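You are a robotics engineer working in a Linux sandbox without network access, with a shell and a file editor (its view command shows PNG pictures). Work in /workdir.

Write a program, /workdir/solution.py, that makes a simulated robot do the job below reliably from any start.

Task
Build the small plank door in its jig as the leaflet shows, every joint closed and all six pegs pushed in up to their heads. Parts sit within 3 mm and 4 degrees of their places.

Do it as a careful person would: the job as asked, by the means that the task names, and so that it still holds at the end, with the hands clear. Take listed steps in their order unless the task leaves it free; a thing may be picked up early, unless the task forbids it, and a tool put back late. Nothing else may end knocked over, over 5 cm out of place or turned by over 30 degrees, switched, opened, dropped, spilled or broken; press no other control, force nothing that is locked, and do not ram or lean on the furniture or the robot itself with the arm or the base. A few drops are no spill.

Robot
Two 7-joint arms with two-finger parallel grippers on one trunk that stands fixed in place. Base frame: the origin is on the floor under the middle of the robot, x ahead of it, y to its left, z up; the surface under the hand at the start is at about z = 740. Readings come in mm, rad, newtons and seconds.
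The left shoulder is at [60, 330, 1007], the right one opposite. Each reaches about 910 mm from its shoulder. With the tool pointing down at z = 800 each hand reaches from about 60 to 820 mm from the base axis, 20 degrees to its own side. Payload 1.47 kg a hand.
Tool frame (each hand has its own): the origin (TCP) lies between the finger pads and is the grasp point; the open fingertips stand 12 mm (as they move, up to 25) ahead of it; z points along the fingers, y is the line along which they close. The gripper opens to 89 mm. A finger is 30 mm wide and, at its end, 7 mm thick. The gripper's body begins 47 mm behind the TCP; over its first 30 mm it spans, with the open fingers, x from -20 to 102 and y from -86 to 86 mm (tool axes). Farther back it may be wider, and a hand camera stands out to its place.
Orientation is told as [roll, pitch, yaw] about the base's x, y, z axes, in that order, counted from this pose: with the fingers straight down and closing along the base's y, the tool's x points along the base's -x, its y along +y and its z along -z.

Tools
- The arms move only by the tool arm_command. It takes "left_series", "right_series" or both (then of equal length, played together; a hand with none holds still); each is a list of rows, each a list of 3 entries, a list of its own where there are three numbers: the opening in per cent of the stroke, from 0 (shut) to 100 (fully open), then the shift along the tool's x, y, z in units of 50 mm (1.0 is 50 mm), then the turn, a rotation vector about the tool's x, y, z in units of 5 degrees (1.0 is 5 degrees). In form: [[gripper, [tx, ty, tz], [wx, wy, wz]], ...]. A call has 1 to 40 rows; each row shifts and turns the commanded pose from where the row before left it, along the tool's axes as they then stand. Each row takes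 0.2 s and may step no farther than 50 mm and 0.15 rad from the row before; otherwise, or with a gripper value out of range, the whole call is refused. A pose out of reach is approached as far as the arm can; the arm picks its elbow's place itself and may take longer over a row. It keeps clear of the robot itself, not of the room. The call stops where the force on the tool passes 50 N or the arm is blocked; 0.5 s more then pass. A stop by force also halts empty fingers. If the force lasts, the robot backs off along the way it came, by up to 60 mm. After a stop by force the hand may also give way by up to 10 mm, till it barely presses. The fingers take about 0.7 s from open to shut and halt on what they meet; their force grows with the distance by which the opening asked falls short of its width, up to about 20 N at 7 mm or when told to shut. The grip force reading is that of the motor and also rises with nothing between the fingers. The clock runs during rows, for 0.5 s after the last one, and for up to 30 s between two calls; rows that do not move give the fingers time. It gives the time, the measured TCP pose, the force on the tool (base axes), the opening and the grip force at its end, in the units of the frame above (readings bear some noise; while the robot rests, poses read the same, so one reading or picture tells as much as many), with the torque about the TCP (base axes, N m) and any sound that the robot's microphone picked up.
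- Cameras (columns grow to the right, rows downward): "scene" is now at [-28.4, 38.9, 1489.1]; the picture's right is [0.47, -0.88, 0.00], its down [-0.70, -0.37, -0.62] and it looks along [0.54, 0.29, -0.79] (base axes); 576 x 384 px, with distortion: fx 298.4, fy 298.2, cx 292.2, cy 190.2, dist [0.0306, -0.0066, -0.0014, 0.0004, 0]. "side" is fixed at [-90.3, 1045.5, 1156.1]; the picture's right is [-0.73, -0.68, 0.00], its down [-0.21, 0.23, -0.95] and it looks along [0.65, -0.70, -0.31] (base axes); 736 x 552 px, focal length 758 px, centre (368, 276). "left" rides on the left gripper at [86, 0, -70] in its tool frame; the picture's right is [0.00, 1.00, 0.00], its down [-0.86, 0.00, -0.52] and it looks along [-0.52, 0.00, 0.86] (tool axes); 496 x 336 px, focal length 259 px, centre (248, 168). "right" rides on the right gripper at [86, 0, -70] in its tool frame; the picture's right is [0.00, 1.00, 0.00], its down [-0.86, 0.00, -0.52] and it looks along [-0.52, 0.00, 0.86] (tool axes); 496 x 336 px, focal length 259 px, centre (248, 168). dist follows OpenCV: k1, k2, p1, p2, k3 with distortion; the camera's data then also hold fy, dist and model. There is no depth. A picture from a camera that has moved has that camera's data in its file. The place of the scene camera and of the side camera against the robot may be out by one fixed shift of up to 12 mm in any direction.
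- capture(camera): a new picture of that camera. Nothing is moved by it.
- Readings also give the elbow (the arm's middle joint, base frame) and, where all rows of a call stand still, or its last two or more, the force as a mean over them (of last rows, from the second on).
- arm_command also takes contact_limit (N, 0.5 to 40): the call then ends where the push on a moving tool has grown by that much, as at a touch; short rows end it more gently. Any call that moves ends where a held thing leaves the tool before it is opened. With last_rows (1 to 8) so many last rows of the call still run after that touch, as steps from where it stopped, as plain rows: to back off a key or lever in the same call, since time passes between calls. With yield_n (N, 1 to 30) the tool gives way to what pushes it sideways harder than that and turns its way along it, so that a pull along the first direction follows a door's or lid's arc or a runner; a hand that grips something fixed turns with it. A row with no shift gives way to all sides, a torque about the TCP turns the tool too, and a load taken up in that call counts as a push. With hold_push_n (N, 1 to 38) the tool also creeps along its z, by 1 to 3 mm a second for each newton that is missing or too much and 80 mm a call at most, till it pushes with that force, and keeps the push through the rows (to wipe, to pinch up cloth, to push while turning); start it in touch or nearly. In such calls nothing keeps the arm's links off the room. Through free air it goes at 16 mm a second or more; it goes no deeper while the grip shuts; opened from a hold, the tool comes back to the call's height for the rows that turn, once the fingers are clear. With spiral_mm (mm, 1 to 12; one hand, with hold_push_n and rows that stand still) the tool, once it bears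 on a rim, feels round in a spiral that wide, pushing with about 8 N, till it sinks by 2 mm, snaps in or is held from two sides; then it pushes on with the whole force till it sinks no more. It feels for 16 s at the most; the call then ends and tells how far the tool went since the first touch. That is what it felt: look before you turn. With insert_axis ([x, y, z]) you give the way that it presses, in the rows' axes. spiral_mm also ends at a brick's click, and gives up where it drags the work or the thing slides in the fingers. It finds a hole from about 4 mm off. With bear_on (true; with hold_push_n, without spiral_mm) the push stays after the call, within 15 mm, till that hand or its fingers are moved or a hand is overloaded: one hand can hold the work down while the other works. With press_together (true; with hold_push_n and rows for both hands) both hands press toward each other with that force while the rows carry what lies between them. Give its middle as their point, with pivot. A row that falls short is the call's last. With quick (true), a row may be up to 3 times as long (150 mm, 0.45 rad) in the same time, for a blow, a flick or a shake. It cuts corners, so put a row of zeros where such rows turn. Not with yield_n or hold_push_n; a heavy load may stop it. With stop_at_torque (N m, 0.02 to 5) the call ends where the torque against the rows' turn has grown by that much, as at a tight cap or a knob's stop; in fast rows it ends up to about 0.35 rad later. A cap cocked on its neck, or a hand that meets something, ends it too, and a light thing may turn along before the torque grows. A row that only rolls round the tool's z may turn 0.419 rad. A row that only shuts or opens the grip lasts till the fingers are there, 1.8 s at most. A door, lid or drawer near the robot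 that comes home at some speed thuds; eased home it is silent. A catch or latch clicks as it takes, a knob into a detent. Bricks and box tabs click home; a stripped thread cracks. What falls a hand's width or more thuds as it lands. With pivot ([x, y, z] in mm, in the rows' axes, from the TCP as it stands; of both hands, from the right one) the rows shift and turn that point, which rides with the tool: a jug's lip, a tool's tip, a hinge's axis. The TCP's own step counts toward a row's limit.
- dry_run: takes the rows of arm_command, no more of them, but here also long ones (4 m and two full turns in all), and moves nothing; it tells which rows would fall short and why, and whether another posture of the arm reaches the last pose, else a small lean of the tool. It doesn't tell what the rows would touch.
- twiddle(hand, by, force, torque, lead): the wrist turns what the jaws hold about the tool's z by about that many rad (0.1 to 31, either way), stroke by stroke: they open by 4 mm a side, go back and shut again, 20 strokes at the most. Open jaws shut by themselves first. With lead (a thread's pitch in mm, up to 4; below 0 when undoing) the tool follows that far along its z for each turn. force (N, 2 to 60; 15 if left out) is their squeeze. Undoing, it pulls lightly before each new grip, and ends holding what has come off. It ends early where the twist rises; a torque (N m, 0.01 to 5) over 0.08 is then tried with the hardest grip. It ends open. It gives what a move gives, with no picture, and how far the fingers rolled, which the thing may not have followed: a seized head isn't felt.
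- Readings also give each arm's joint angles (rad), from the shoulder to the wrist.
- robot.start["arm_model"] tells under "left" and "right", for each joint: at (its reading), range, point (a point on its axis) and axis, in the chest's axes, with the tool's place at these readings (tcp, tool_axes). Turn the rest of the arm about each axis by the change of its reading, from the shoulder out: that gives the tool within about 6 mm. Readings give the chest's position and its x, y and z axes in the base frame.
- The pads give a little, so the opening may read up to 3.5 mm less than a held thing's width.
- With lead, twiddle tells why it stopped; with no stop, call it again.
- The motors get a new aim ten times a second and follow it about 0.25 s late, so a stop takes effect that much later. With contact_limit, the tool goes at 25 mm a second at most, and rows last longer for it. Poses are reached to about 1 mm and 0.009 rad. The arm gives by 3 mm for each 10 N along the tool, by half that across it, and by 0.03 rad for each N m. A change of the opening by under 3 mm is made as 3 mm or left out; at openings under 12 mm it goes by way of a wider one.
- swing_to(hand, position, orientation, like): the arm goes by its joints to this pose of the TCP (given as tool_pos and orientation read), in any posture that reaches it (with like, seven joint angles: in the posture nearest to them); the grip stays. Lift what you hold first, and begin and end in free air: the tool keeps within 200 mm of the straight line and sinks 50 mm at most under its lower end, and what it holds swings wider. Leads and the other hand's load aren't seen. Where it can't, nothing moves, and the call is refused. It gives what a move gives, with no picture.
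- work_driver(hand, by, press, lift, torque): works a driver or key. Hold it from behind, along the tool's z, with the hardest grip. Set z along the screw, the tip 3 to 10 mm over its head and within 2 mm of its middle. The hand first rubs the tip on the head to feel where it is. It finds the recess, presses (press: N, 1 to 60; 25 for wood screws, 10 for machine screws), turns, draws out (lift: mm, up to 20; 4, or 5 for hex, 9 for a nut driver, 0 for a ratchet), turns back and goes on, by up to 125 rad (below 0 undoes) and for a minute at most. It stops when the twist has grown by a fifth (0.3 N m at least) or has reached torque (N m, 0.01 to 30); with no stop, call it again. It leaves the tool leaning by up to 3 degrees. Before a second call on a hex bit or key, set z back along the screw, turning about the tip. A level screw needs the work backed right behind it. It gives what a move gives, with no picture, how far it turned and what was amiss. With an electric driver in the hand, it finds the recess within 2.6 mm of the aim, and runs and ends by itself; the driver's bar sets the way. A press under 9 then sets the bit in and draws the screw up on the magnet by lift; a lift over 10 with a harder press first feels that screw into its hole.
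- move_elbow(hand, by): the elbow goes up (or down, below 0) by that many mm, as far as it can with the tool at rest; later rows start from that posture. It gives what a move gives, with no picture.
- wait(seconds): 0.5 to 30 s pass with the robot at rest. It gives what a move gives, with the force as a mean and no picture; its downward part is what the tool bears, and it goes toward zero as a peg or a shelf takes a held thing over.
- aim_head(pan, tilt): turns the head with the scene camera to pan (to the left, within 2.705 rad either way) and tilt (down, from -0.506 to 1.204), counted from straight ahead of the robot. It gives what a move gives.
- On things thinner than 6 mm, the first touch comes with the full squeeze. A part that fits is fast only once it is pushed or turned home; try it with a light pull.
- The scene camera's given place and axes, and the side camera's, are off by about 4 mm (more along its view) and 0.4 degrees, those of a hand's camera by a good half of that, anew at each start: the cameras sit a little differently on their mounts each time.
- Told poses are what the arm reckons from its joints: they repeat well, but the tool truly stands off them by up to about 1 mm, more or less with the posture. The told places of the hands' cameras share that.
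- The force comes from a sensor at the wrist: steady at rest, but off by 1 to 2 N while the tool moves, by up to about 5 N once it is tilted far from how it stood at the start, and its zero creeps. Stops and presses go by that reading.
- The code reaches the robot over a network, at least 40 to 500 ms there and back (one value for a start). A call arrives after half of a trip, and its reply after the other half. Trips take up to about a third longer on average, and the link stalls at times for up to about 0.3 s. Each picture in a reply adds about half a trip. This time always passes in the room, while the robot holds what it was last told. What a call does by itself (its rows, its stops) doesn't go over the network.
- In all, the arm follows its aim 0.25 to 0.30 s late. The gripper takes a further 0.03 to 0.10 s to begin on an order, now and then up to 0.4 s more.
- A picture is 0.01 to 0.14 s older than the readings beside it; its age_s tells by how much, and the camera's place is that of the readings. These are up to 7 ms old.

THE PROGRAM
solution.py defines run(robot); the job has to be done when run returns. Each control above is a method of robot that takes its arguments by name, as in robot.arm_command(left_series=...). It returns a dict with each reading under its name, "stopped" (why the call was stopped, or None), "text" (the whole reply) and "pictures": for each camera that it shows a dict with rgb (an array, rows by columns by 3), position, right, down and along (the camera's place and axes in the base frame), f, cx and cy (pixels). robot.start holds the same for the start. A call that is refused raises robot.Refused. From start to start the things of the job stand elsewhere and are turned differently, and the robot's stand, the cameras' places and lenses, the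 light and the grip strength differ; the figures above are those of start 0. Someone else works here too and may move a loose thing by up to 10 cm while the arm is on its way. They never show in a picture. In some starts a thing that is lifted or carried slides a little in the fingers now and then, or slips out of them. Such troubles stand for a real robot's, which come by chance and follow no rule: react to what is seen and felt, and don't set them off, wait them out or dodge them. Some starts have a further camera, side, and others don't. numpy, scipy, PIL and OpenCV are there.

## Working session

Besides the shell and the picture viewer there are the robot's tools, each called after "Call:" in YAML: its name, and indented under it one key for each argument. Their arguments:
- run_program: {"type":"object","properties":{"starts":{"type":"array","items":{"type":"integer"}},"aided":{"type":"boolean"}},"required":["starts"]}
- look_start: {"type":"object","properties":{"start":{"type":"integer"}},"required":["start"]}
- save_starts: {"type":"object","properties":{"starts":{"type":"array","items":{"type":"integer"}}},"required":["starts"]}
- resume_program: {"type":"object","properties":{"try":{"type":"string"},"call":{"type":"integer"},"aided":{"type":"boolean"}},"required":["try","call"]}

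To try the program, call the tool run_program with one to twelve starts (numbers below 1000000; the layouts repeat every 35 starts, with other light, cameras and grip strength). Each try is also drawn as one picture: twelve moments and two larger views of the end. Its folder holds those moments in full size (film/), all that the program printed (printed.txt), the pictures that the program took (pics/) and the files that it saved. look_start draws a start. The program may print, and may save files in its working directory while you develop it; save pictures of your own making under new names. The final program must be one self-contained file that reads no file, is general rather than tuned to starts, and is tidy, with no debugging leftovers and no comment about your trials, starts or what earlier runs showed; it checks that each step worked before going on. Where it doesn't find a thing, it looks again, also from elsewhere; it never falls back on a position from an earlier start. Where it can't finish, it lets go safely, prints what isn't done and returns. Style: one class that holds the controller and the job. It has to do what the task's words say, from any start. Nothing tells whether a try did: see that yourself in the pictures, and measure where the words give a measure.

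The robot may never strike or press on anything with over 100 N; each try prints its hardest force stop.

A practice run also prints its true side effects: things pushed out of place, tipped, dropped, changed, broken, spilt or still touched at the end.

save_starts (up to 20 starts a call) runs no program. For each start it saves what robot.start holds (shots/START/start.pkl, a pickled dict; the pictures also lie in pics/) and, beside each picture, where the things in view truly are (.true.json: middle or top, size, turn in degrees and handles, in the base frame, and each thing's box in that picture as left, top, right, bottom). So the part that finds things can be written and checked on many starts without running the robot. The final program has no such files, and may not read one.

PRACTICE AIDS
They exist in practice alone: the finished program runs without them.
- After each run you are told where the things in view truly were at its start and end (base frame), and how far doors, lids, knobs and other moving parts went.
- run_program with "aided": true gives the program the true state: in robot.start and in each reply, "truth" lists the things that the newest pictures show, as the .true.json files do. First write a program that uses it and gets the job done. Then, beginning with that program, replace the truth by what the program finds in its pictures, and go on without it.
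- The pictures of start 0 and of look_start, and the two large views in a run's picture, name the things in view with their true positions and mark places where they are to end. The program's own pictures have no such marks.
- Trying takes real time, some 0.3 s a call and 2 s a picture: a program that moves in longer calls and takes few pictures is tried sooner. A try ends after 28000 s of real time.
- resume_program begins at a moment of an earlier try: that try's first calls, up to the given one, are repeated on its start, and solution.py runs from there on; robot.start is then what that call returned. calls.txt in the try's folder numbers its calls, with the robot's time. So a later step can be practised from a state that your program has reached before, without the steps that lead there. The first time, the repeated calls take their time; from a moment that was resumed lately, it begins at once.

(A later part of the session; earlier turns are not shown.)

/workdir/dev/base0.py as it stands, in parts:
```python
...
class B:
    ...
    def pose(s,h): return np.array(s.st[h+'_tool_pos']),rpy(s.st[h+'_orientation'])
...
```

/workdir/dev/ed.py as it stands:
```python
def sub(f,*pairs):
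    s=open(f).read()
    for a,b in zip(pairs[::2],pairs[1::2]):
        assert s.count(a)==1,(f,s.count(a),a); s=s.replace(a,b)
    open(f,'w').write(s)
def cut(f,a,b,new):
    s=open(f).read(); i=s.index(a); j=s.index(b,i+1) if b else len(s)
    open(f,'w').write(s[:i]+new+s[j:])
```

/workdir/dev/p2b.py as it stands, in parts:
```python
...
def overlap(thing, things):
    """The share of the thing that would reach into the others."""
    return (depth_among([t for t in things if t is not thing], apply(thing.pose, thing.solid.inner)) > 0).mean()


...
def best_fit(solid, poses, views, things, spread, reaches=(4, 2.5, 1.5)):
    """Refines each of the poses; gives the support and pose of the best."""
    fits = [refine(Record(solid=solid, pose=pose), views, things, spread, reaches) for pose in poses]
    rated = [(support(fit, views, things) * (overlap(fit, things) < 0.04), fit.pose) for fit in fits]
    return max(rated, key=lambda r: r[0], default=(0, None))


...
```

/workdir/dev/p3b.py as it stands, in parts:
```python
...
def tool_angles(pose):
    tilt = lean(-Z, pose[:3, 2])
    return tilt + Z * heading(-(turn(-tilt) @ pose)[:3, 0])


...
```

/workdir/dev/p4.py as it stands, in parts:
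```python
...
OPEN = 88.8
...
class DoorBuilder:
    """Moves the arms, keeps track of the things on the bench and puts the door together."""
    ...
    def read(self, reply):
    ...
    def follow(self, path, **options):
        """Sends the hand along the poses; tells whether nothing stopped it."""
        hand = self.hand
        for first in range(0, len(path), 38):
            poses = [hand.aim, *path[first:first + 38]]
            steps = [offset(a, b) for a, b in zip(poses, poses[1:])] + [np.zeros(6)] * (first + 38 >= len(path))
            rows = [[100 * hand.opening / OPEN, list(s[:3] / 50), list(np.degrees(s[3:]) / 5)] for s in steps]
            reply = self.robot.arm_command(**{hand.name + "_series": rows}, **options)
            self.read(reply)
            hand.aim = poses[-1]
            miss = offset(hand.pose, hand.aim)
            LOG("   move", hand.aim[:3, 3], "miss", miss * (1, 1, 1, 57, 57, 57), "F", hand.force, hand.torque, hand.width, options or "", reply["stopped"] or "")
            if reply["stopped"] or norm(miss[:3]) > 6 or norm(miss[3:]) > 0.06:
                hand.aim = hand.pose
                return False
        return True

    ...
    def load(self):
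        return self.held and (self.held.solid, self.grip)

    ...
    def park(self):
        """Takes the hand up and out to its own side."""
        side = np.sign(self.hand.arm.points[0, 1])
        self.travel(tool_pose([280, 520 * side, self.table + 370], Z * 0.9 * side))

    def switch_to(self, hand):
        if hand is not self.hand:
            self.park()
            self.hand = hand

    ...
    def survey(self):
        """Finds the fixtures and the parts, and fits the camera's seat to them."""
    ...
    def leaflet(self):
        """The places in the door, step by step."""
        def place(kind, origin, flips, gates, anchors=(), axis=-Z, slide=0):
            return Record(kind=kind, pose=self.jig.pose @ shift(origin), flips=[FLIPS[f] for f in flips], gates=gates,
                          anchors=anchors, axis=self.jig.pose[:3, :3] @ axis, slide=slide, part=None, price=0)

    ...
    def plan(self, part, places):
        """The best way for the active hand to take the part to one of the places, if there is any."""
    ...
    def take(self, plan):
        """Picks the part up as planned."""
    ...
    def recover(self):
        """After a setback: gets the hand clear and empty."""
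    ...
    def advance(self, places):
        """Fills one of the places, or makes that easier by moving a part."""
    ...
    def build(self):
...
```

```bash
cd /workdir/dev; sed -n 330,650p p4.py; cat dbg.py r2.py build.sh off.py offb.py t8.py show.py ed.py
```

```text
        """The places in the door, step by step."""
        def place(kind, origin, flips, gates, anchors=(), axis=-Z, slide=0):
            return Record(kind=kind, pose=self.jig.pose @ shift(origin), flips=[FLIPS[f] for f in flips], gates=gates,
                          anchors=anchors, axis=self.jig.pose[:3, :3] @ axis, slide=slide, part=None, price=0)

        lower = place("stile", (0, 0, 50), (0, 3), (24,))
        rails = [place("end rail" if y else "middle rail", (0, y, 130), flips, (39,), [(lower, (0, y, 20))])
                 for y, flips in zip(JOINTS, ((0, 2), (0, 1, 2, 3), (1, 3)))]
        boards = [[place("board", (0, 85 * s, z), (0, 1, 2, 3), (262 - z, 223 - z),
                         [(rails[1], (0, 20 * s, 60)), (rails[1 + s], (0, -15 * s, 60))], slide=min(195 - z, 80))
                   for s in SIDES] for z in (96, 162)]
        upper = place("stile", (0, 0, 210), (1, 2), (39,), [(rail, (0, 0, 99)) for rail in rails])
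        pegs = [place("peg", (-3, y, z + up), (0,), (30,), [(stile, (-11, y, up))], X)
                for stile, z, up in ((lower, 50, -3), (upper, 210, 3)) for y in JOINTS]
        return [[lower], rails, *boards, [upper], pegs[:3], pegs[3:]]

    def goal(self, place):
        """The place's pose, corrected by where the parts that make it up really stand."""
        if not place.anchors:
            return place.pose
        wanted = np.array([apply(other.pose, point) for other, point in place.anchors])
        errors = np.array([apply(other.part.pose @ other.flip, point) for other, point in place.anchors]) - wanted
        arms = wanted - wanted.mean(0)
        twist = np.cross(arms, errors)[:, 2].sum() / (np.square(arms).sum() + 1)
        return shift(errors.mean(0)) @ place.pose @ turn(Z * twist)

    def options(self, part, places):
        """Every hold on the part that is in reach both where it lies and at one of the places, best first."""
        arm, pose, plans = self.hand.arm, pick_pose(part), []
        ends = [(place, flip, self.goal(place) @ flip) for place in places for flip in place.flips]
        grips = part.solid.grips
        if self.held:
            pose, hold = part.pose, inverse(self.grip)
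            grips = [Record(tool=hold, width=self.hand.width, origins=hold[None, :3, 3], faults=np.zeros(1))]
        for grip in grips:
            holds = np.tile(grip.tool, (len(grip.origins), 1, 1))
            holds[:, :3, 3] = grip.origins
            picks = pose @ holds
            if not len(picks) or picks[0, 2, 2] > -0.3 and not self.held:
                continue
            heights = hand_bottom(picks[0], grip.width) + picks[:, 2, 3] - picks[0, 2, 3] - self.table
            usable, takes = (heights > 1.5) & (stretch(arm, picks) < REACH), {}
            for place, flip, goal in ends:
                homes, family = goal @ holds, Record(tries=0)
                if homes[0, 2, 2] > 0.05 or homes[0, :3, 2] @ place.axis < -0.05:
                    continue
                cameras = homes @ MOUNT
                sights = unit(goal[:3, 3] + place.axis * (np.abs(place.axis @ goal[:3, :3]) @ part.solid.high) - cameras[:, :3, 3])
                costs = grip.faults + picks[0, 2, 2] + homes[0, 2, 2] + place.price + bool(place.anchors) * (
                    2 * np.maximum(0.85 - sights @ cameras[0, :3, 2], 0) + 2 * np.abs(np.arccos(sights @ place.axis) - 0.5))
                for i in np.flatnonzero(usable & (stretch(arm, homes) < REACH)):
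                    take = takes.setdefault(i, Record(pose=picks[i], hold=holds[i], width=grip.width, room=None))
                    plans.append(Record(part=part, take=take, place=place, flip=flip, home=homes[i], cost=costs[i], family=family))
        return sorted(plans, key=lambda plan: plan.cost)

    def check_take(self, take, solid, cloud):
        """Finds the opening for this hold, and the room that the hand has on its way down to it."""
        take.room = 0
        if hand_room(take.hold, take.width + 5, solid.cloud, 3) > 2:
            for gap in (7, 3.5):
                room = self.clearance(take.pose, take.width + 2 * gap, cloud, most=gap)
                if room > max(take.room + 0.5, 0.8) and all(
                        hand_room(shift(0, 0, up) @ take.pose, take.width + 2 * gap, cloud, 1) > 0.8 for up in (20, 50)):
                    take.room, take.opening = room, take.width + 2 * gap
                if room > 3:
                    break

    def check_home(self, plan, cloud):
        """Finds how far short of the place the hand has to let go; gives the room it has till there."""
        place = plan.place

        def room(level):
            return self.clearance(shift(-level * place.axis) @ plan.home, plan.take.opening, cloud, most=5)

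        levels = np.arange(0, place.slide + 1, 4)
        plan.short = levels[bisect_left(levels[:-1], 4, key=room)]
        if room(plan.short) < (4 if place.slide else 1):
            return 0
        return min(room(level) for level in np.arange(plan.short, place.gates[0] + 30, 25))

    def check_path(self, plan):
        """Finds the whole path of a plan; gives the ease with which the arm can follow it."""
        take, place, cloud, best = plan.take, plan.place, self.obstacles(plan.part), 0
        plan.above = shift(0, 0, 60) @ take.pose
        plan.out = [shift(step) @ take.pose for step in self.way_out(plan.part)]
        before = shift(-place.axis * (place.gates[0] + 30)) @ plan.home
        for long_way in (False, True):
            carry = best < 0.5 and self.route(plan.out[1], before, take.width, cloud, (plan.part.solid, inverse(take.hold)), long_way)
            if carry:
                path = [*between(plan.above, take.pose), *between(take.pose, plan.out[0]), *between(*plan.out), *carry,
                        *between(before, shift(-place.axis * plan.short) @ plan.home)]
                ease = self.posture_for(plan.above, path, take.opening, cloud)[1] * (0.7 if long_way else 1)
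                if ease > best:
                    best, plan.path = ease, path
        return best

    def plan(self, part, places):
        """The best way for the active hand to take the part to one of the places, if there is any."""
        queue = [(plan.cost, i, plan) for i, plan in enumerate(self.options(part, places))] if self.way_out(part) else []
        near_part = self.obstacles(part, part.pose[:3, 3], 130 + part.solid.high.max())
        near_place = {id(place): self.obstacles(part, place.pose[:3, 3]) for place in places}
        rehearsals = 0
        while queue:
            cost, i, plan = heappop(queue)
            if hasattr(plan, "ease"):
                return plan
            if plan.family.tries >= 1 or rehearsals > 40:
                continue
            if plan.take.room is None:
                self.check_take(plan.take, part.solid, near_part)
            if hasattr(plan, "short"):
                plan.ease, rehearsals = self.check_path(plan), rehearsals + 1
                plan.family.tries += 1 if plan.ease else 0.5
                extra = plan.ease > 0 and 0.01 + 2 * (1 - plan.ease) ** 3
            else:
                room = plan.take.room and self.check_home(plan, near_place[id(plan.place)])
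                extra = room >= 1 and 3 / min(room, 4) + 3 / min(plan.take.room, 4) - 1.49 + plan.short / 30
            if extra:
                plan.cost += extra
                heappush(queue, (plan.cost - 0.3, i, plan))
        return None

    def way_out(self, part):
        """Shifts, one after another, that take the part clear of its neighbours; none if something lies on it."""
        others = [t for t in self.things if t is not part]
        skin = apply(part.pose, part.solid.inner)
        length = part.pose[:3, np.argmax(part.solid.high)]
        for first in (0 * Z, -38 * length, 38 * length):
            if first[2] > -5 and all((depth_among(others, skin + step) > 0).mean() < 0.015
                                     for step in (first, first + 8 * Z, first + 20 * Z, first + 40 * Z, first + 60 * Z)):
                return [first, first + 75 * Z]
        return None

    def spots(self, part):
        """Free places where the part can be put down, to be taken anew."""
        name, jig, others = part.solid.name, self.jig.pose, [t for t in self.things if t is not part]

        def spot(pose, price=0, gates=(0,), axis=-Z, flips=FLIPS):
            return Record(kind=None, pose=pose, flips=flips, gates=gates, anchors=(), axis=axis, slide=0, price=price)

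        if name == "board":
            spots = [spot(rack.pose @ shift(slot), slot[0] / 50, (16,)) for rack in self.all_of("rack") for slot in BOARD_SLOTS]
            return [s for s in spots if overlap(Record(solid=part.solid, pose=s.pose), others) < 0.1]
        lying = turn(Y * np.pi / 2 * ("rail" in name))
        height = np.abs(lying[2, :3]) @ part.solid.high
        cloud, spots = self.obstacles(part)[::4], []
        for x, y, yaw in product(range(-190, 120, 50), range(-160, 560, 50), np.radians(np.arange(0, 180, 30))):
            pose = jig @ shift(x, y, height) @ turn(Z * yaw) @ lying
            room = -depth_in(part.solid, apply(inverse(pose), cloud * (X + Y) + Z * pose[2, 3])).max()
            if room > 20 and apply(inverse(jig) @ pose, part.solid.cloud)[:, 0].min() > -250:
                out = (pose[:3, 3] - self.hands[0].arm.points[0]) * (X + Y)
                askew = 1 - abs(unit(out) @ pose[:3, np.argmax(part.solid.high)])
                spots.append(spot(pose, abs(norm(out) - 500) / 100 + 40 / min(room, 60) + askew * ("rail" in name)))
        return sorted(spots, key=lambda s: s.price)[:30:3]

    # ------------------------------------------------------------ handling

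    def take(self, plan):
        """Picks the part up as planned."""
        hand, part, take = self.hand, plan.part, plan.take
        if not (self.travel(plan.above, plan.path, max(take.opening, 70)) or self.travel(plan.above, plan.path, take.opening)):
            raise RuntimeError("there is no way to the " + part.solid.name)
        for height in (60, 0):
            if not self.track(part, [self.snap()], FINE):
                raise RuntimeError(f"the {part.solid.name} isn't where it was")
            if height:
                self.open_to(take.opening)
                if not self.feel(pick_pose(part) @ take.hold, 8):
                    raise RuntimeError("the fingers met something beside the " + part.solid.name)
        miss = offset(pick_pose(part) @ take.hold, hand.pose)
        self.open_to(0)
        if not -5 < hand.width - take.width < 4:
            self.open_to(take.opening)
            raise RuntimeError(f"the fingers didn't get the {part.solid.name}")
        self.held, self.grip = part, inverse(nudge(take.hold, miss * (1, 0, 1, 0, 1, 0)))
        start = hand.aim
        for pose in plan.out:
            if not self.feel(shift(pose[:3, 3] - take.pose[:3, 3]) @ start, 25):
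                raise RuntimeError(f"the {part.solid.name} didn't come free")

    def check_grip(self):
        """Looks how the held part sits in the fingers; gives the view."""
        view, across = self.snap(), np.abs(self.grip[1, :3]) > 0.7
        if not self.track(self.held, [view], np.r_[np.where(across, 0.5, 5), np.where(across, 0.08, 0.008)]):
            raise RuntimeError(f"the {self.held.solid.name} isn't in the fingers as it should be")
        self.grip = inverse(self.hand.pose) @ self.held.pose
        return view

    def deliver(self, plan):
        """Takes the held part to its place, feels it in and lets go."""
        hand, part, place = self.hand, plan.part, plan.place
        sideways = np.array([np.cross(place.pose[:3, 1], place.axis), place.pose[:3, 1]])

        def at(level):
            return shift(aside - place.axis * level) @ self.goal(place) @ plan.flip @ inverse(self.grip)

        def level_now():
            return (self.goal(place)[:3, 3] - part.pose[:3, 3]) @ place.axis

        aside = np.zeros(3)
        self.check_grip()
        if not self.travel(at(place.gates[0] + 30), between(at(place.gates[0] + 30), at(plan.short))):
            raise RuntimeError(f"there is no way to the place of the {part.solid.name}")
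        self.check_grip()
        for gate in place.gates:
            self.feel(at(gate + 6), 8)
            view = self.check_grip()
            for other, _ in place.anchors:
                self.track(other.part, [view], FINE)
            for probe in PROBES if gate else ():
                aside = probe @ sideways
                self.follow(between(hand.aim, shift(place.axis * min(level_now() - gate - 4, 0)) @ hand.aim) + [at(gate + 4)])
                ok = self.feel(at(gate - 7), 6, 1)
                LOG("  probe", gate, probe, ok, "level %.1f" % level_now())
                if level_now() < gate - 4.5:
                    break
            else:
                if gate:
                    raise RuntimeError(f"the {part.solid.name} doesn't enter its place")
        self.feel(at(plan.short + 4), 14, 2.5)
        self.feel(at(plan.short - 3 * (plan.short == 0)), 14 if place.kind else 4, 1)
        LOG("  home level %.1f short %d" % (level_now(), plan.short))
        self.held = None
        self.open_to(plan.take.opening)
        self.feel(shift(-place.axis * (place.gates[0] - plan.short + 35)) @ hand.aim, 15)
        part.pose = self.goal(place) @ plan.flip
        if place.kind:
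            part.place, place.part, place.flip = place, part, plan.flip

    def inspect(self, place):
        """Looks at a part in the door; gives how far it stands out of its place."""
        part = place.part
        views = [view for s in SIDES for view in self.look(part.pose[:3, 3], (0.6, 0.35 * s), 170 + 0.4 * part.solid.high.max())]
        for other, _ in place.anchors:
            self.track(other.part, views, 3 * FINE)
        outward = -place.axis @ part.pose[:3, :3]
        if not self.track(part, views, 3 * FINE, [shift(outward * d) for d in np.arange(0, min(place.gates[0], 40), 4)]):
            self.forget(part)
            raise RuntimeError(f"the {part.solid.name} isn't in its place")
        LOG("  inspect", offset(self.goal(place), part.pose @ place.flip) * (1, 1, 1, 57, 57, 57))
        return (self.goal(place)[:3, 3] - part.pose[:3, 3]) @ place.axis

    def press(self, place):
        """Pushes a part home with the tips of the shut fingers."""
        hand, part, goal = self.hand, place.part, self.goal(place)
        spot = goal[:3, 3] - place.axis * (np.abs(place.axis @ goal[:3, :3]) @ part.solid.high)
        cloud, tips = self.obstacles(part, spot), block(30, 14, (0, fingertip(0)))
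        poses = [self.jig.pose @ tool_pose((0, 0, 0), np.radians(a))
                 for a in product((0, -15, 15), (0, -20, -35, -50), (-90, 90, 0, 180))]
        gap = (goal[:3, 3] - part.pose[:3, 3]) @ place.axis
        for pose in sorted(poses, key=lambda p: round(-p[:3, 2] @ place.axis + abs(p[:3, 1] @ place.axis), 2)):
            corners = apply(pose, tips)
            pose = shift(spot - corners[corners @ place.axis > (corners @ place.axis).max() - 1].mean(0)) @ pose
            near, far = (shift(-place.axis * (gap + d)) @ pose for d in (6, 35))
            if stretch(hand.arm, pose) < REACH and self.clearance(pose, 0, cloud) > 2 and self.travel(far, between(far, pose), 0):
                self.feel(near, 8)
                self.feel(shift(place.axis * 10) @ pose, 28 if place.kind == "peg" else 20, 1)
                LOG("  pressed", (pose[:3, 3] - hand.pose[:3, 3]) @ place.axis)
                self.follow(between(hand.aim, far, step=10))
                return

    def recover(self):
        """After a setback: gets the hand clear and empty."""
        hand = self.hand
        if self.held and hand.width < 3:
            part, self.held = self.held, None
            self.forget(part)
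        cloud = self.obstacles()
        for _ in range(8):
            if self.clearance(hand.aim, hand.width, cloud, self.load()) > 22:
                break
            self.feel(shift(0, 0, 25) @ hand.aim, 15)
        if self.held:
            plan = self.plan(self.held, self.spots(self.held))
            if plan:
                self.deliver(plan)

    def advance(self, places):
        """Fills one of the places, or makes that easier by moving a part."""
        parts = [t for t in self.things if not t.place and t.solid.name in [p.kind for p in places]]
        parts.sort(key=lambda t: t.pose[0, 3] * (-1 if "rail" in t.solid.name else 1))
        for part in parts:
            fitting = [p for p in places if p.kind == part.solid.name]
            if self.plan(part, fitting):
                self.examine(part)
                plan = not self.lost and self.plan(part, fitting)
                if plan:
                    LOG("PLAN", DESC(plan))
                    self.take(plan)
                    self.deliver(plan)
                    if self.inspect(plan.place) > 1.2:
                        self.press(plan.place)
                        self.inspect(plan.place)
                return
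        raise RuntimeError("no part can be taken")

    def build(self):
        self.hand = self.hands[1]
        self.switch_to(self.hands[0])
        self.survey()
        setbacks = 0
        for step in self.leaflet():
            while places := [place for place in step if not place.part]:
                try:
                    self.search()
                    self.advance(places)
                except RuntimeError as error:
                    LOG("SETBACK", error)
                    setbacks += 1
                    if setbacks > 2:
                        return
                    self.recover()
        self.park()


import pickle, time, os
np.set_printoptions(suppress=True, linewidth=200, precision=2)
T0 = time.time()
def LOG(*a):
    with open("log.txt", "a") as f: print("%5.0f" % (time.time() - T0), *[x[:60] if isinstance(x, str) and x.startswith("the ") else x for x in a], file=f)
NV = [0]
def KEEP(self, picture):
    h = self.hand
    with open("views.pkl", "ab") as f:
        pickle.dump(dict(png=cv2.imencode(".png", picture["rgb"])[1], f=picture["f"], cx=picture["cx"], cy=picture["cy"], tool=h.pose, mount=h.mount, width=h.width, hand=h.name,
                         things=[(t.solid.name, t.pose.copy()) for t in self.things]), f)
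    LOG("   view", NV[0]); NV[0] += 1
def SAVE(self, name):
    pickle.dump([(t.solid.name, t.pose) for t in self.things], open(name, "wb"))


def DESC(p): return '%s at %s -> %s cost %.1f ease %.2f w %g/%g pick %s home %s short %d grip %s n%d'%(p.part.solid.name,p.part.pose[:3,3].round(),p.place.pose[:3,3].round(),p.cost,p.ease,p.take.width,p.take.opening,np.degrees(tool_angles(p.take.pose)).round(),np.degrees(tool_angles(p.home)).round(),p.short,(p.home[:3,3]-p.place.pose[:3,3]).round(),len(p.path))


def run(robot):
    DoorBuilder(robot).build()
    LOG("cpu", time.process_time())
cd /workdir/dev; cat p1.py p3.py p3b.py p2.py p2b.py dbg.py p4.py ${1:-r2.py} > ../solution.py; python3 -c "import sys; sys.path.insert(0,'..'); import solution"
import os; os.environ['OPENBLAS_NUM_THREADS']='1'
import sys,glob,json; sys.path.insert(0,'/workdir'); from mont import mont
for f in('p1','p3','p3b','p2','p2b','c1'): exec(compile(open(f'/workdir/dev/{f}.py').read(),f'/workdir/dev/{f}.py','exec'))
np.set_printoptions(suppress=True,linewidth=200,precision=2)
def load(s):
    L=pickle.load(open(sorted(glob.glob(f'/workdir/runs/*_start{s}/survey.pkl'))[-1],'rb'))
    V=[]
    for p,st in L:
        right,along=unit(np.array(p['right'])),unit(np.array(p['along'])); down=unit(np.cross(along,right))
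        cam=frame(np.cross(down,along),down,along,p['position'])
        V.append(make_view(p,tool(st,'left'),MOUNT,st['left_grip_width'])); V[-1].told=cam
    return V
def draw(view,things,s=2,only=None):
    im=cv2.resize(view.rgb[...,::-1],None,fx=s,fy=s,interpolation=cv2.INTER_CUBIC)
    for t in only or things:
        e=visible_edges(view,t,things)
        for p in project(view,apply(t.pose,e[:,:3]))[0]: cv2.circle(im,tuple((((p+.5)*s-.5)*16).astype(int)),14,(0,0,255),-1,cv2.LINE_AA,4)
    return im
def top(lines,things=()):
    im=np.zeros((520,900,3),np.uint8); f=lambda p:(int((920-p[1])*.72*16),int((980-p[0])*.72*16))
    for t in things:
        for p in apply(t.pose,t.solid.edges[:,:3]): cv2.circle(im,f(p),12,(255,255,255),-1,cv2.LINE_AA,4)
    for l in lines:
        c=cv2.applyColorMap(np.uint8([[np.clip((l[:,2].mean()-725)*2,0,255)]]),cv2.COLORMAP_TURBO)[0,0].tolist()
        cv2.line(im,f(l[0]),f(l[1]),c,1,cv2.LINE_AA,4)
    return im
def records(run):
    f=open(sorted(glob.glob(f'/workdir/runs/{run}/views.pkl'))[-1],'rb'); R=[]
    while 1:
        try: R.append(pickle.load(f))
        except Exception: return R
def view_of(r,mount=None):
    return make_view(dict(r,rgb=cv2.imdecode(r['png'],1)),r['tool'],r['mount'] if mount is None else mount,r['width'])
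def things_of(L,S): return [Record(solid=S[k],pose=p,place=None) for k,p in L]
from off import *
def LOG(*a): print(*a)
exec(compile(open('/workdir/dev/p4.py').read(),'/workdir/dev/p4.py','exec'))
B=DoorBuilder(Record(start=pickle.load(open('/workdir/shots/3/start.pkl','rb'))))
def setup(f):
    B.things=things_of(pickle.load(open(f,'rb')),B.solids); B.hand=B.hands[0]
    for t in B.things:
        if t.solid.fixed and t.pose[0,0]<0: t.pose=t.pose@FLIPS[3]
    B.unpack()
def desc(p): return 'None' if p is None else '%s at %s -> %s cost %.1f ease %.2f w %g/%g pick %s home %s short %d grip %s n%d'%(p.part.solid.name,p.part.pose[:3,3].round(),p.place.pose[:3,3].round(),p.cost,p.ease,p.take.width,p.take.opening,np.degrees(tool_angles(p.take.pose)).round(),np.degrees(tool_angles(p.home)).round(),p.short,(p.home[:3,3]-p.place.pose[:3,3]).round(),len(p.path))
from offb import *
for s in sys.argv[1:]:
    setup(sorted(glob.glob(f'../runs/*_start{s}/things.pkl'))[-1]); print('==',s)
    for step in B.leaflet():
        for _ in step:
            t=time.time(); todo=[p for p in step if not p.part]
            parts=[x for x in B.things if not x.place and x.solid.name in [p.kind for p in todo] and B.way_out(x)]
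            parts.sort(key=lambda x:x.pose[0,3]*(-1 if 'rail' in x.solid.name else 1))
            for x in parts:
                p=B.plan(x,[p for p in todo if p.kind==x.solid.name]); print(desc(p),'%.1f'%(time.time()-t))
                if p: break
            if not p: x=parts[0]; pl=[q for q in todo if q.kind==x.solid.name][0]; p=Record(part=x,place=pl,flip=pl.flips[0])
            p.part.pose=p.place.pose@p.flip; p.part.place=p.place; p.place.part=p.part; p.place.flip=p.flip
from off import *
# show.py run cols scale idx...   (things as known at the next view; 'f' prefix: final things)
S=make_solids(); R=records(sys.argv[1]); ims=[]; lab=[]
for a in sys.argv[4:]:
    i=int(a.lstrip('fn')); 
    if i>=len(R): continue
    T=pickle.load(open(sorted(glob.glob(f'/workdir/runs/{sys.argv[1]}/things.pkl'))[-1],'rb')) if a[0]=='f' else [] if a[0]=='n' else R[i].get('after',R[i]['things'])
    ims.append(draw(view_of(R[i]),things_of(T,S),max(1,float(sys.argv[3])))); lab.append(i)
mont(ims,int(sys.argv[2]),'/workdir/view/a.png',min(1,float(sys.argv[3])),lab)
def sub(f,*pairs):
    s=open(f).read()
    for a,b in zip(pairs[::2],pairs[1::2]):
        assert s.count(a)==1,(f,s.count(a),a); s=s.replace(a,b)
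    open(f,'w').write(s)
def cut(f,a,b,new):
    s=open(f).read(); i=s.index(a); j=s.index(b,i+1) if b else len(s)
    open(f,'w').write(s[:i]+new+s[j:])
```

View /workdir/start0/pics/000_side.png

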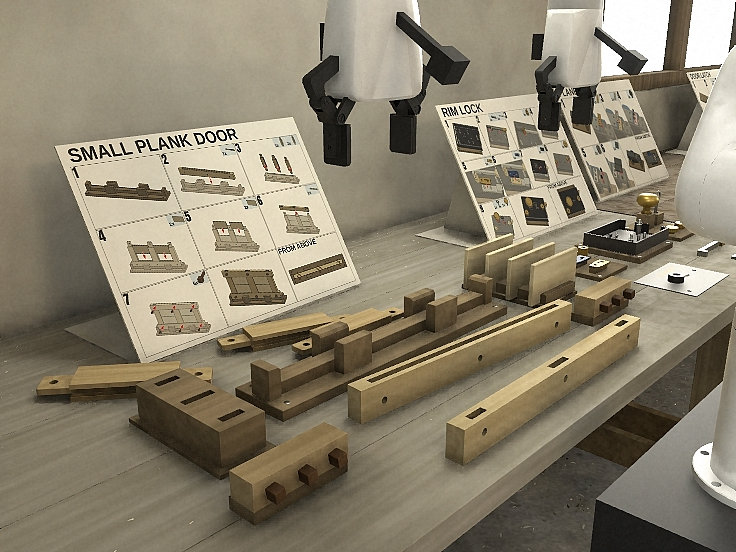

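```bash
cd /workdir; ps aux | grep -i python | head; rm -rf runs/011_start28/pics; python3 - <<'E'
import pickle
f=open('runs/011_start28/views.pkl','rb'); R=[pickle.load(f) for _ in range(70)]; f.close()
g=open('runs/011_start28/views.pkl','wb')
for r in R: pickle.dump(r,g)
E
head -c 200000 runs/011_start28/log.txt > /tmp/l; mv /tmp/l runs/011_start28/log.txt; du -sh runs/011_start28/*; grep -v "   move\|   view\|   swing" runs/011_start28/log.txt | head -90 | cut -c1-200; head -30 runs/011_start28/calls.txt | cut -c1-150
```

```text
agent     3132  0.0  0.0   4320  2772 ?        S    18:00   0:00 grep -i python
420K	runs/011_start28/calls.txt
2.9M	runs/011_start28/film
1.6M	runs/011_start28/film.png
196K	runs/011_start28/log.txt
0	runs/011_start28/printed.txt
72K	runs/011_start28/solution.py
4.0K	runs/011_start28/things.pkl
19M	runs/011_start28/views.pkl
   76   find jig 0.51 [573.16 337.89 742.14]
   77   find stand 0.49 [573.71 638.15 740.18]
   78   find peg block 0.47 [428.64  16.97 740.01]
   79   find peg block 0.44 [429.06 637.55 740.12]
   85   find jig 0.75 [571.65 338.85 740.98]
   86   find stand 0.78 [572.16 638.66 740.88]
   92   find full rack 0.70 [571.03  19.22 740.69]
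   93   find peg block 0.64 [428.   639.24 740.48]
   94   find peg block 0.64 [427.07  19.27 740.32]
   96   find leaflet 0.50 [774.79 450.49 740.43]
   99   find stile 0.80 [350.96 274.79 760.92]
  101   find stile 0.79 [449.63 312.2  761.1 ]
  104   find middle rail 0.72 [669.55 545.87 755.23]
  107   find end rail 0.75 [602.59 788.31 752.15]
  110   find end rail 0.73 [362.09 627.69 752.12]
  111 missing [] mount [-1.26  0.28  1.87  4.2  -2.25  1.23]
  128   track stile 279 [0.85 0.57] [350.77 275.78 760.5 ] [-0.3  -0.98  0.09 -0.17 -0.05 -0.03]
  128   track stile 572 [0.9  0.76] [449.6  313.35 760.01] [ 0.28 -1.03 -0.73  0.12 -0.06 -0.04]
  128   track middle rail 182 [0.64] [669.36 547.63 753.67] [ 1.15 -1.03 -1.44 -0.02 -0.02  0.12]
  128   track end rail 164 [0.7  0.59] [361.72 629.98 750.74] [ 1.01  0.46  2.28  0.26 -0.37  0.57]
  128   track board unseen 9
  128   track board unseen 19
  128   track peg unseen 0
  129 PLAN stile at [450. 313. 760.] -> [572. 339. 791.] cost -1.7 ease 1.00 w 22/36 pick [ -0.  -0. -98.] home [-0.  0. 90.] short 0 grip [ 0.  0. 12.] n38
  135   track stile 200 [0.87] [449.98 313.23 760.27] [-0.4   0.06  0.26 -0.07 -0.07  0.04]
  138   track stile 99 [0.66] [450.08 313.1  760.89] [-0.12  0.11  0.62 -0.15 -0.05  0.  ]
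  144   track stile 81 [0.64] [449.46 313.74 835.44] [ 0.02 -0.47  0.15 -0.23 -0.03  0.02]
  151   track stile 81 [0.73] [571.98 338.49 843.66] [-0.01 -0.04  0.12 -0.04  0.    0.01]
  153   track stile 81 [0.69] [571.5  338.8  820.47] [ 0.01 -0.09  0.12  0.09 -0.01 -0.01]
  156   probe 24 [0. 0.] True level 16.4
  160   home level 1.2 short 0
  167   track stile 502 [0.9  0.47 0.42 0.4  0.37 0.29] [570.99 339.78 790.85] [-0.79  0.96  0.08  0.23 -0.02  0.15]
  167   inspect [-0.79  0.96  0.08  0.23 -0.02  0.15]
  187   track middle rail 373 [0.81] [669.1  547.19 754.67] [-0.98  0.    0.56 -0.05  0.22 -0.63]
  197 PLAN middle rail at [669. 547. 755.] -> [572. 339. 871.] cost 0.6 ease 0.50 w 50/64 pick [  33.  -18. -120.] home [ -0. -50.  -0.] short 0 grip [-18.   1.  -5.] n52
  206   track middle rail 72 [0.83] [669.89 546.51 754.68] [-0.    1.02  0.2   0.06  0.05 -0.06]
  209   track middle rail 61 [0.71] [669.7  546.46 754.55] [ 0.13 -0.13  0.13 -0.08 -0.02  0.01]
  215   track middle rail 46 [0.69] [670.27 546.71 828.42] [ 1.02 -0.06 -0.32 -0.04  1.42 -0.01]
  226   track middle rail 46 [0.71] [571.69 340.42 939.66] [ 0.35  0.01 -0.22 -0.02  0.09 -0.  ]
  229   track middle rail 46 [0.69] [570.74 340.4  916.79] [ 0.16  0.    0.01 -0.01  0.14  0.01]
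  229   track stile 113 [0.9] [570.88 339.79 790.69] [-0.11  0.01 -0.16 -0.05 -0.01  0.03]
  233   probe 39 [0. 0.] True level 33.1
  238   home level 0.3 short 0
  254   track stile 594 [0.88] [571.58 338.68 791.09] [ 0.71 -1.11  0.41 -0.11  0.14 -0.15]
  254   track middle rail 354 [0.63 0.63 0.48 0.46 0.46 0.42 0.4  0.37 0.34 0.3 ] [571.34 338.99 870.84] [ 0.48 -0.74  0.15  0.07  0.28 -0.09]
  254   inspect [-0.28  0.34 -0.26  0.07  0.28 -0.09]
  264   track end rail 320 [0.74 0.78] [602.69 788.28 750.92] [  0.83  -0.02   0.06 179.06  -0.29   0.18]
  268 PLAN end rail at [603. 788. 751.] -> [571. 174. 871.] cost -0.1 ease 1.00 w 40/54 pick [-21. -56. 159.] home [ -0. -30.  -0.] short 0 grip [-18.  -0.  21.] n49
  274   track end rail 65 [0.79] [602.62 788.43 750.81] [ 0.11 -0.12  0.12  0.08  0.01  0.02]
  277   track end rail 65 [0.72] [602.66 788.66 750.62] [ 0.19 -0.23  0.04 -0.08  0.03  0.02]
  281   track end rail 47 [0.71] [602.15 789.5  824.07] [ 1.05  0.04  0.22 -0.05  1.41 -0.  ]
  288   track end rail 47 [0.68] [573.14 174.6  939.99] [ 2.86  0.05 -0.41  0.05 -0.92 -0.  ]
  290   track end rail 47 [0.68] [570.42 174.79 916.38] [ 0.29 -0.02 -0.18  0.    0.09  0.  ]
  290   track stile 154 [0.82] [571.64 338.96 791.1 ] [ 0.06  0.29  0.01 -0.01 -0.08 -0.01]
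  293   probe 39 [0. 0.] True level 33.0
  297   home level 0.2 short 0
  305   track stile 410 [0.78] [571.43 339.02 790.27] [-0.21  0.05 -0.83 -0.07 -0.03  0.07]
  305   track end rail 306 [0.67 0.52 0.51 0.44 0.41 0.39 0.38 0.37 0.35 0.28] [571.6  174.7  870.15] [ 0.2   0.76 -0.75  0.07 -0.    0.01]
  305   inspect [ 0.2   0.68 -0.14  0.07 -0.    0.01]
  321   track end rail 324 [0.74 0.75] [362.4  626.83 751.31] [ -0.58  -0.8   -3.11 178.75  -0.43  -0.21]
  321   track peg 52 [0. 0. 0. 0.] [420.44 601.71 767.37] [ 0.48  0.61 -0.7  -1.11 -0.4   0.75]
  322   track peg 52 [0. 0. 0. 0.] [420.47 639.55 767.46] [ 0.39  0.45 -0.57 -0.97 -0.78  0.65]
  322   track peg 72 [0. 0. 0. 0.] [420.42 677.2  767.2 ] [ 0.23  0.1  -0.78 -3.55 -0.15 -0.41]
  339   find peg 0.47 [607.69 427.31 762.79]
  352   find peg 0.34 [556.78 456.95 821.49]
  362   find peg 0.39 [571.31 495.24 813.74]
  429   find peg 0.47 [803.36 352.03 792.78]
  492   find peg 0.47 [803.06 351.17 791.89]
  558   find peg 0.50 [804.49 350.36 790.58]
  567   track end rail 325 [0.77 0.73] [362.46 628.02 752.25] [-0.93  0.03 -1.19  0.06 -0.09  0.12]
  576   find peg 0.38 [554.18 549.31 798.44]
  585   find peg 0.42 [556.68 671.11 762.58]
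  596   find peg 0.43 [587.77 604.94 792.74]
  660   find peg 0.45 [ 599.24 -262.82  748.55]
  726   find peg 0.50 [802.9  352.21 791.08]
  791   find peg 0.39 [571.42 472.65 816.91]
  799   track end rail 327 [0.79 0.74] [362.43 628.01 751.65] [ 0.6  -0.03  0.02  0.07 -0.05 -0.09]
  808   find peg 0.38 [575.59 494.29 815.48]
  817   find peg 0.39 [526.33 543.81 830.45]
  826   find peg 0.44 [579.81 605.57 791.32]
  888   find peg 0.00 [804.07 345.72 790.87]
  951   find peg 0.42 [804.53 286.22 794.84]
 1016   find peg 0.50 [ 511.98 -263.26  747.09]
 1025   track end rail 328 [0.78 0.74] [362.57 628.13 752.  ] [-0.36  0.13 -0.13 -0.    0.1   0.06]
 1034   find peg 0.40 [566.24 494.16 815.  ]
 1044   find peg 0.36 [593.06 673.68 759.48]
 1053   find peg 0.43 [553.96 597.26 827.81]
 1120   find peg 0.00 [805.73 346.64 788.77]
 1186   find peg 0.50 [804.08 345.92 791.07]
 1251   find peg 0.40 [ 498.33 -137.74  744.71]
1 7.6 s arm_command
2 16.0 s arm_command
3 19.7 s arm_command
4 19.9 s capture
5 26.4 s arm_command
6 26.5 s capture
7 34.5 s arm_command
8 34.6 s capture
9 42.6 s arm_command
10 42.7 s capture
11 49.3 s arm_command
12 49.4 s capture
13 53.9 s arm_command
14 54.1 s capture
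15 57.3 s arm_command
16 57.5 s capture
17 61.0 s arm_command
18 61.1 s capture
19 64.4 s arm_command
20 64.6 s capture
21 68.1 s arm_command
22 68.2 s capture
23 75.3 s arm_command
24 75.5 s capture
25 79.5 s arm_command
26 79.7 s capture
27 83.5 s arm_command
28 83.7 s capture
29 87.6 s arm_command
30 87.7 s capture
```

```bash
cd /workdir/dev; python3 - <<'E'
from ed import *
sub('p2b.py','''(overlap(fit, things) < 0.04), fit.pose) for fit in fits]''','''(solid.name == "peg" or overlap(fit, things) < 0.04), fit.pose) for fit in fits]''')
sub('p4.py','''[[100 * hand.opening / OPEN,''','''[[min(100 * hand.opening / OPEN, 100),''')
cut('p4.py','    def build(self):',None,'''    def build(self):
        if not RESUME(self):
            self.hand = self.hands[1]
            self.switch_to(self.hands[0])
            self.survey()
            self.steps = self.leaflet()
        setbacks = 0
        for attempt in range(22):
            places = next(filter(None, ([place for place in step if not place.part] for step in self.steps)), None)
            if not places:
                break
            CHECKPOINT(self)
            try:
                self.advance(places)
            except RuntimeError as error:
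                LOG("SETBACK", error)
                setbacks += 1
                if setbacks > 1:
                    return
                self.recover()
        self.park()
''')
sub('p4.py','''plan = not self.lost and self.plan(part, fitting)''','''plan = any(t is part for t in self.things) and self.plan(part, fitting)''')
E
cat > dbg.py <<'E'


import pickle, time, os, json, traceback
np.set_printoptions(suppress=True, linewidth=200, precision=2)
T0 = time.time()
CONF = json.load(open("/workdir/dev/conf.json"))
CALLS = [0]
def LOG(*a):
    with open("log.txt", "a") as f: print("%5.0f" % (time.time() - T0), *[x[:90] if isinstance(x, str) and x.startswith("the ") else x for x in a], file=f)
    if time.time() - T0 > CONF["limit"]:
        raise SystemExit("watchdog")
NV = [0]
def KEEP(self, picture):
    h = self.hand
    with open("views.pkl", "ab") as f:
        pickle.dump(dict(png=cv2.imencode(".png", picture["rgb"])[1], f=picture["f"], cx=picture["cx"], cy=picture["cy"], tool=h.pose, mount=h.mount, width=h.width, hand=h.name,
                         things=[(t.solid.name, t.pose.copy()) for t in self.things]), f)
    LOG("   view", NV[0]); NV[0] += 1
def SAVE(self, name):
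    pickle.dump([(t.solid.name, t.pose) for t in self.things], open(name, "wb"))
class PICK(pickle.Pickler):
    def persistent_id(self, o): return o.name if isinstance(o, Record) and hasattr(o, "pieces") else None
def CHECKPOINT(self):
    with open("state_%d.pkl" % CALLS[0], "wb") as f: PICK(f).dump({k: v for k, v in vars(self).items() if k not in ("robot", "solids", "views")})
    LOG("CHECKPOINT", CALLS[0], "view", NV[0])
def UNPICK(self, path):
    u = pickle.Unpickler.__new__(type("U", (pickle.Unpickler,), dict(persistent_load=lambda s, n: self.solids[n]))); u.__init__(open(path, "rb"))
    vars(self).update(u.load())
def RESUME(self):
    if not CONF.get("resume"): return False
    run, call = CONF["resume"]
    UNPICK(self, "/workdir/runs/%s/state_%d.pkl" % (run, call)); CALLS[0] = call
    self.read(self.robot.start)
    return True
class PROXY:
    def __init__(self, robot):
        self.r, self.Refused, self.start = robot, robot.Refused, dict(robot.start)
        if "arm_model" not in self.start: self.start["arm_model"] = pickle.load(open("/workdir/shots/3/start.pkl", "rb"))["arm_model"]
    def __getattr__(self, name):
        def call(**k):
            CALLS[0] += 1
            if CALLS[0] > 2500 or time.time() - T0 > CONF["limit"]: raise SystemExit("watchdog")
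            r = getattr(self.r, name)(**k)
            odd = [l for l in r["text"].splitlines() if not l.startswith(("left_", "right_", "time", "chest", "head pan"))]
            if odd and name != "capture" and CONF.get("text"): LOG("   text", " | ".join(odd)[:300])
            if r.get("sound"): LOG("  SOUND", r["sound"])
            return r
        return call
def DESC(p): return '%s at %s -> %s cost %.1f ease %.2f w %g/%g pick %s home %s short %d grip %s n%d'%(p.part.solid.name,p.part.pose[:3,3].round(),p.place.pose[:3,3].round(),p.cost,p.ease,p.take.width,p.take.opening,np.degrees(tool_angles(p.take.pose)).round(),np.degrees(tool_angles(p.home)).round(),p.short,(p.home[:3,3]-p.place.pose[:3,3]).round(),len(p.path))


E
cat > r2.py <<'E'


def run(robot):
    try:
        DoorBuilder(PROXY(robot)).build()
        LOG("cpu", time.process_time(), "calls", CALLS[0])
    except BaseException:
        open("log.txt", "a").write(traceback.format_exc())
E
echo '{"limit": 1500, "text": 1}' > conf.json; sh build.sh
```

```text
(no output)
```

Call:
run_program:
  starts: [5,28]

```text
start 5: the program ran to its end; ended at 888 s after 334 calls; force stops 0; side effects: none; picture: runs/012_start5/film.png
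truly, at the start (base frame, mm): door stile middle [468.0, 372.0, 760.0], turned 103.0 degrees; door stile middle [377.0, 340.0, 760.0], turned -90.0 degrees; end rail middle [314.0, 596.0, 751.0], turned 171.0 degrees; middle rail middle [770.0, 706.0, 761.0], turned 114.0 degrees; end rail middle [633.0, 699.0, 754.0], turned -102.0 degrees; door board middle [512.0, 20.0, 781.0], turned -90.0 degrees; door board middle [552.0, 20.0, 781.0], turned -90.0 degrees; door board middle [592.0, 20.0, 781.0], turned -90.0 degrees; door board middle [632.0, 20.0, 781.0], turned -90.0 degrees; oak peg middle [420.0, 679.0, 767.0], turned -90.0 degrees; oak peg middle [420.0, 641.0, 767.0], turned -90.0 degrees; oak peg middle [420.0, 603.0, 767.0], turned -90.0 degrees; oak peg middle [420.0, 59.0, 767.0], turned -90.0 degrees; oak peg middle [420.0, 21.0, 767.0], turned -90.0 degrees; oak peg middle [420.0, -17.0, 767.0], turned -90.0 degrees; brass lever middle [520.0, -149.0, 759.0], turned -90.0 degrees
truly, at the end (base frame, mm): door stile middle [572.0, 340.0, 790.0], turned -90.0 degrees; door stile middle [377.0, 340.0, 760.0], turned -90.0 degrees; end rail middle [573.0, 505.0, 870.0], turned -89.0 degrees; middle rail middle [572.0, 340.0, 870.0], turned -91.0 degrees; end rail middle [572.0, 174.0, 870.0], turned 90.0 degrees; door board middle [572.0, 254.0, 836.0], turned 90.0 degrees; door board middle [572.0, 425.0, 836.0], turned -90.0 degrees; door board middle [572.0, 254.0, 902.0], turned -90.0 degrees; door board middle [572.0, 426.0, 902.0], turned -90.0 degrees; oak peg middle [420.0, 679.0, 767.0], turned -90.0 degrees; oak peg middle [420.0, 641.0, 767.0], turned -90.0 degrees; oak peg middle [420.0, 603.0, 767.0], turned -90.0 degrees; oak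 peg middle [420.0, 59.0, 767.0], turned -90.0 degrees; oak peg middle [420.0, 21.0, 767.0], turned -90.0 degrees; oak peg middle [420.0, -17.0, 767.0], turned -90.0 degrees; dead bolt middle [372.0, -448.0, 747.0], turned -90.0 degrees

start 28: the program ran to its end; ended at 537 s after 183 calls; force stops 0; side effects: hatch rail0 is still touched; picture: runs/012_start28/film.png
truly, at the start (base frame, mm): 
truly, at the end (base frame, mm):
```

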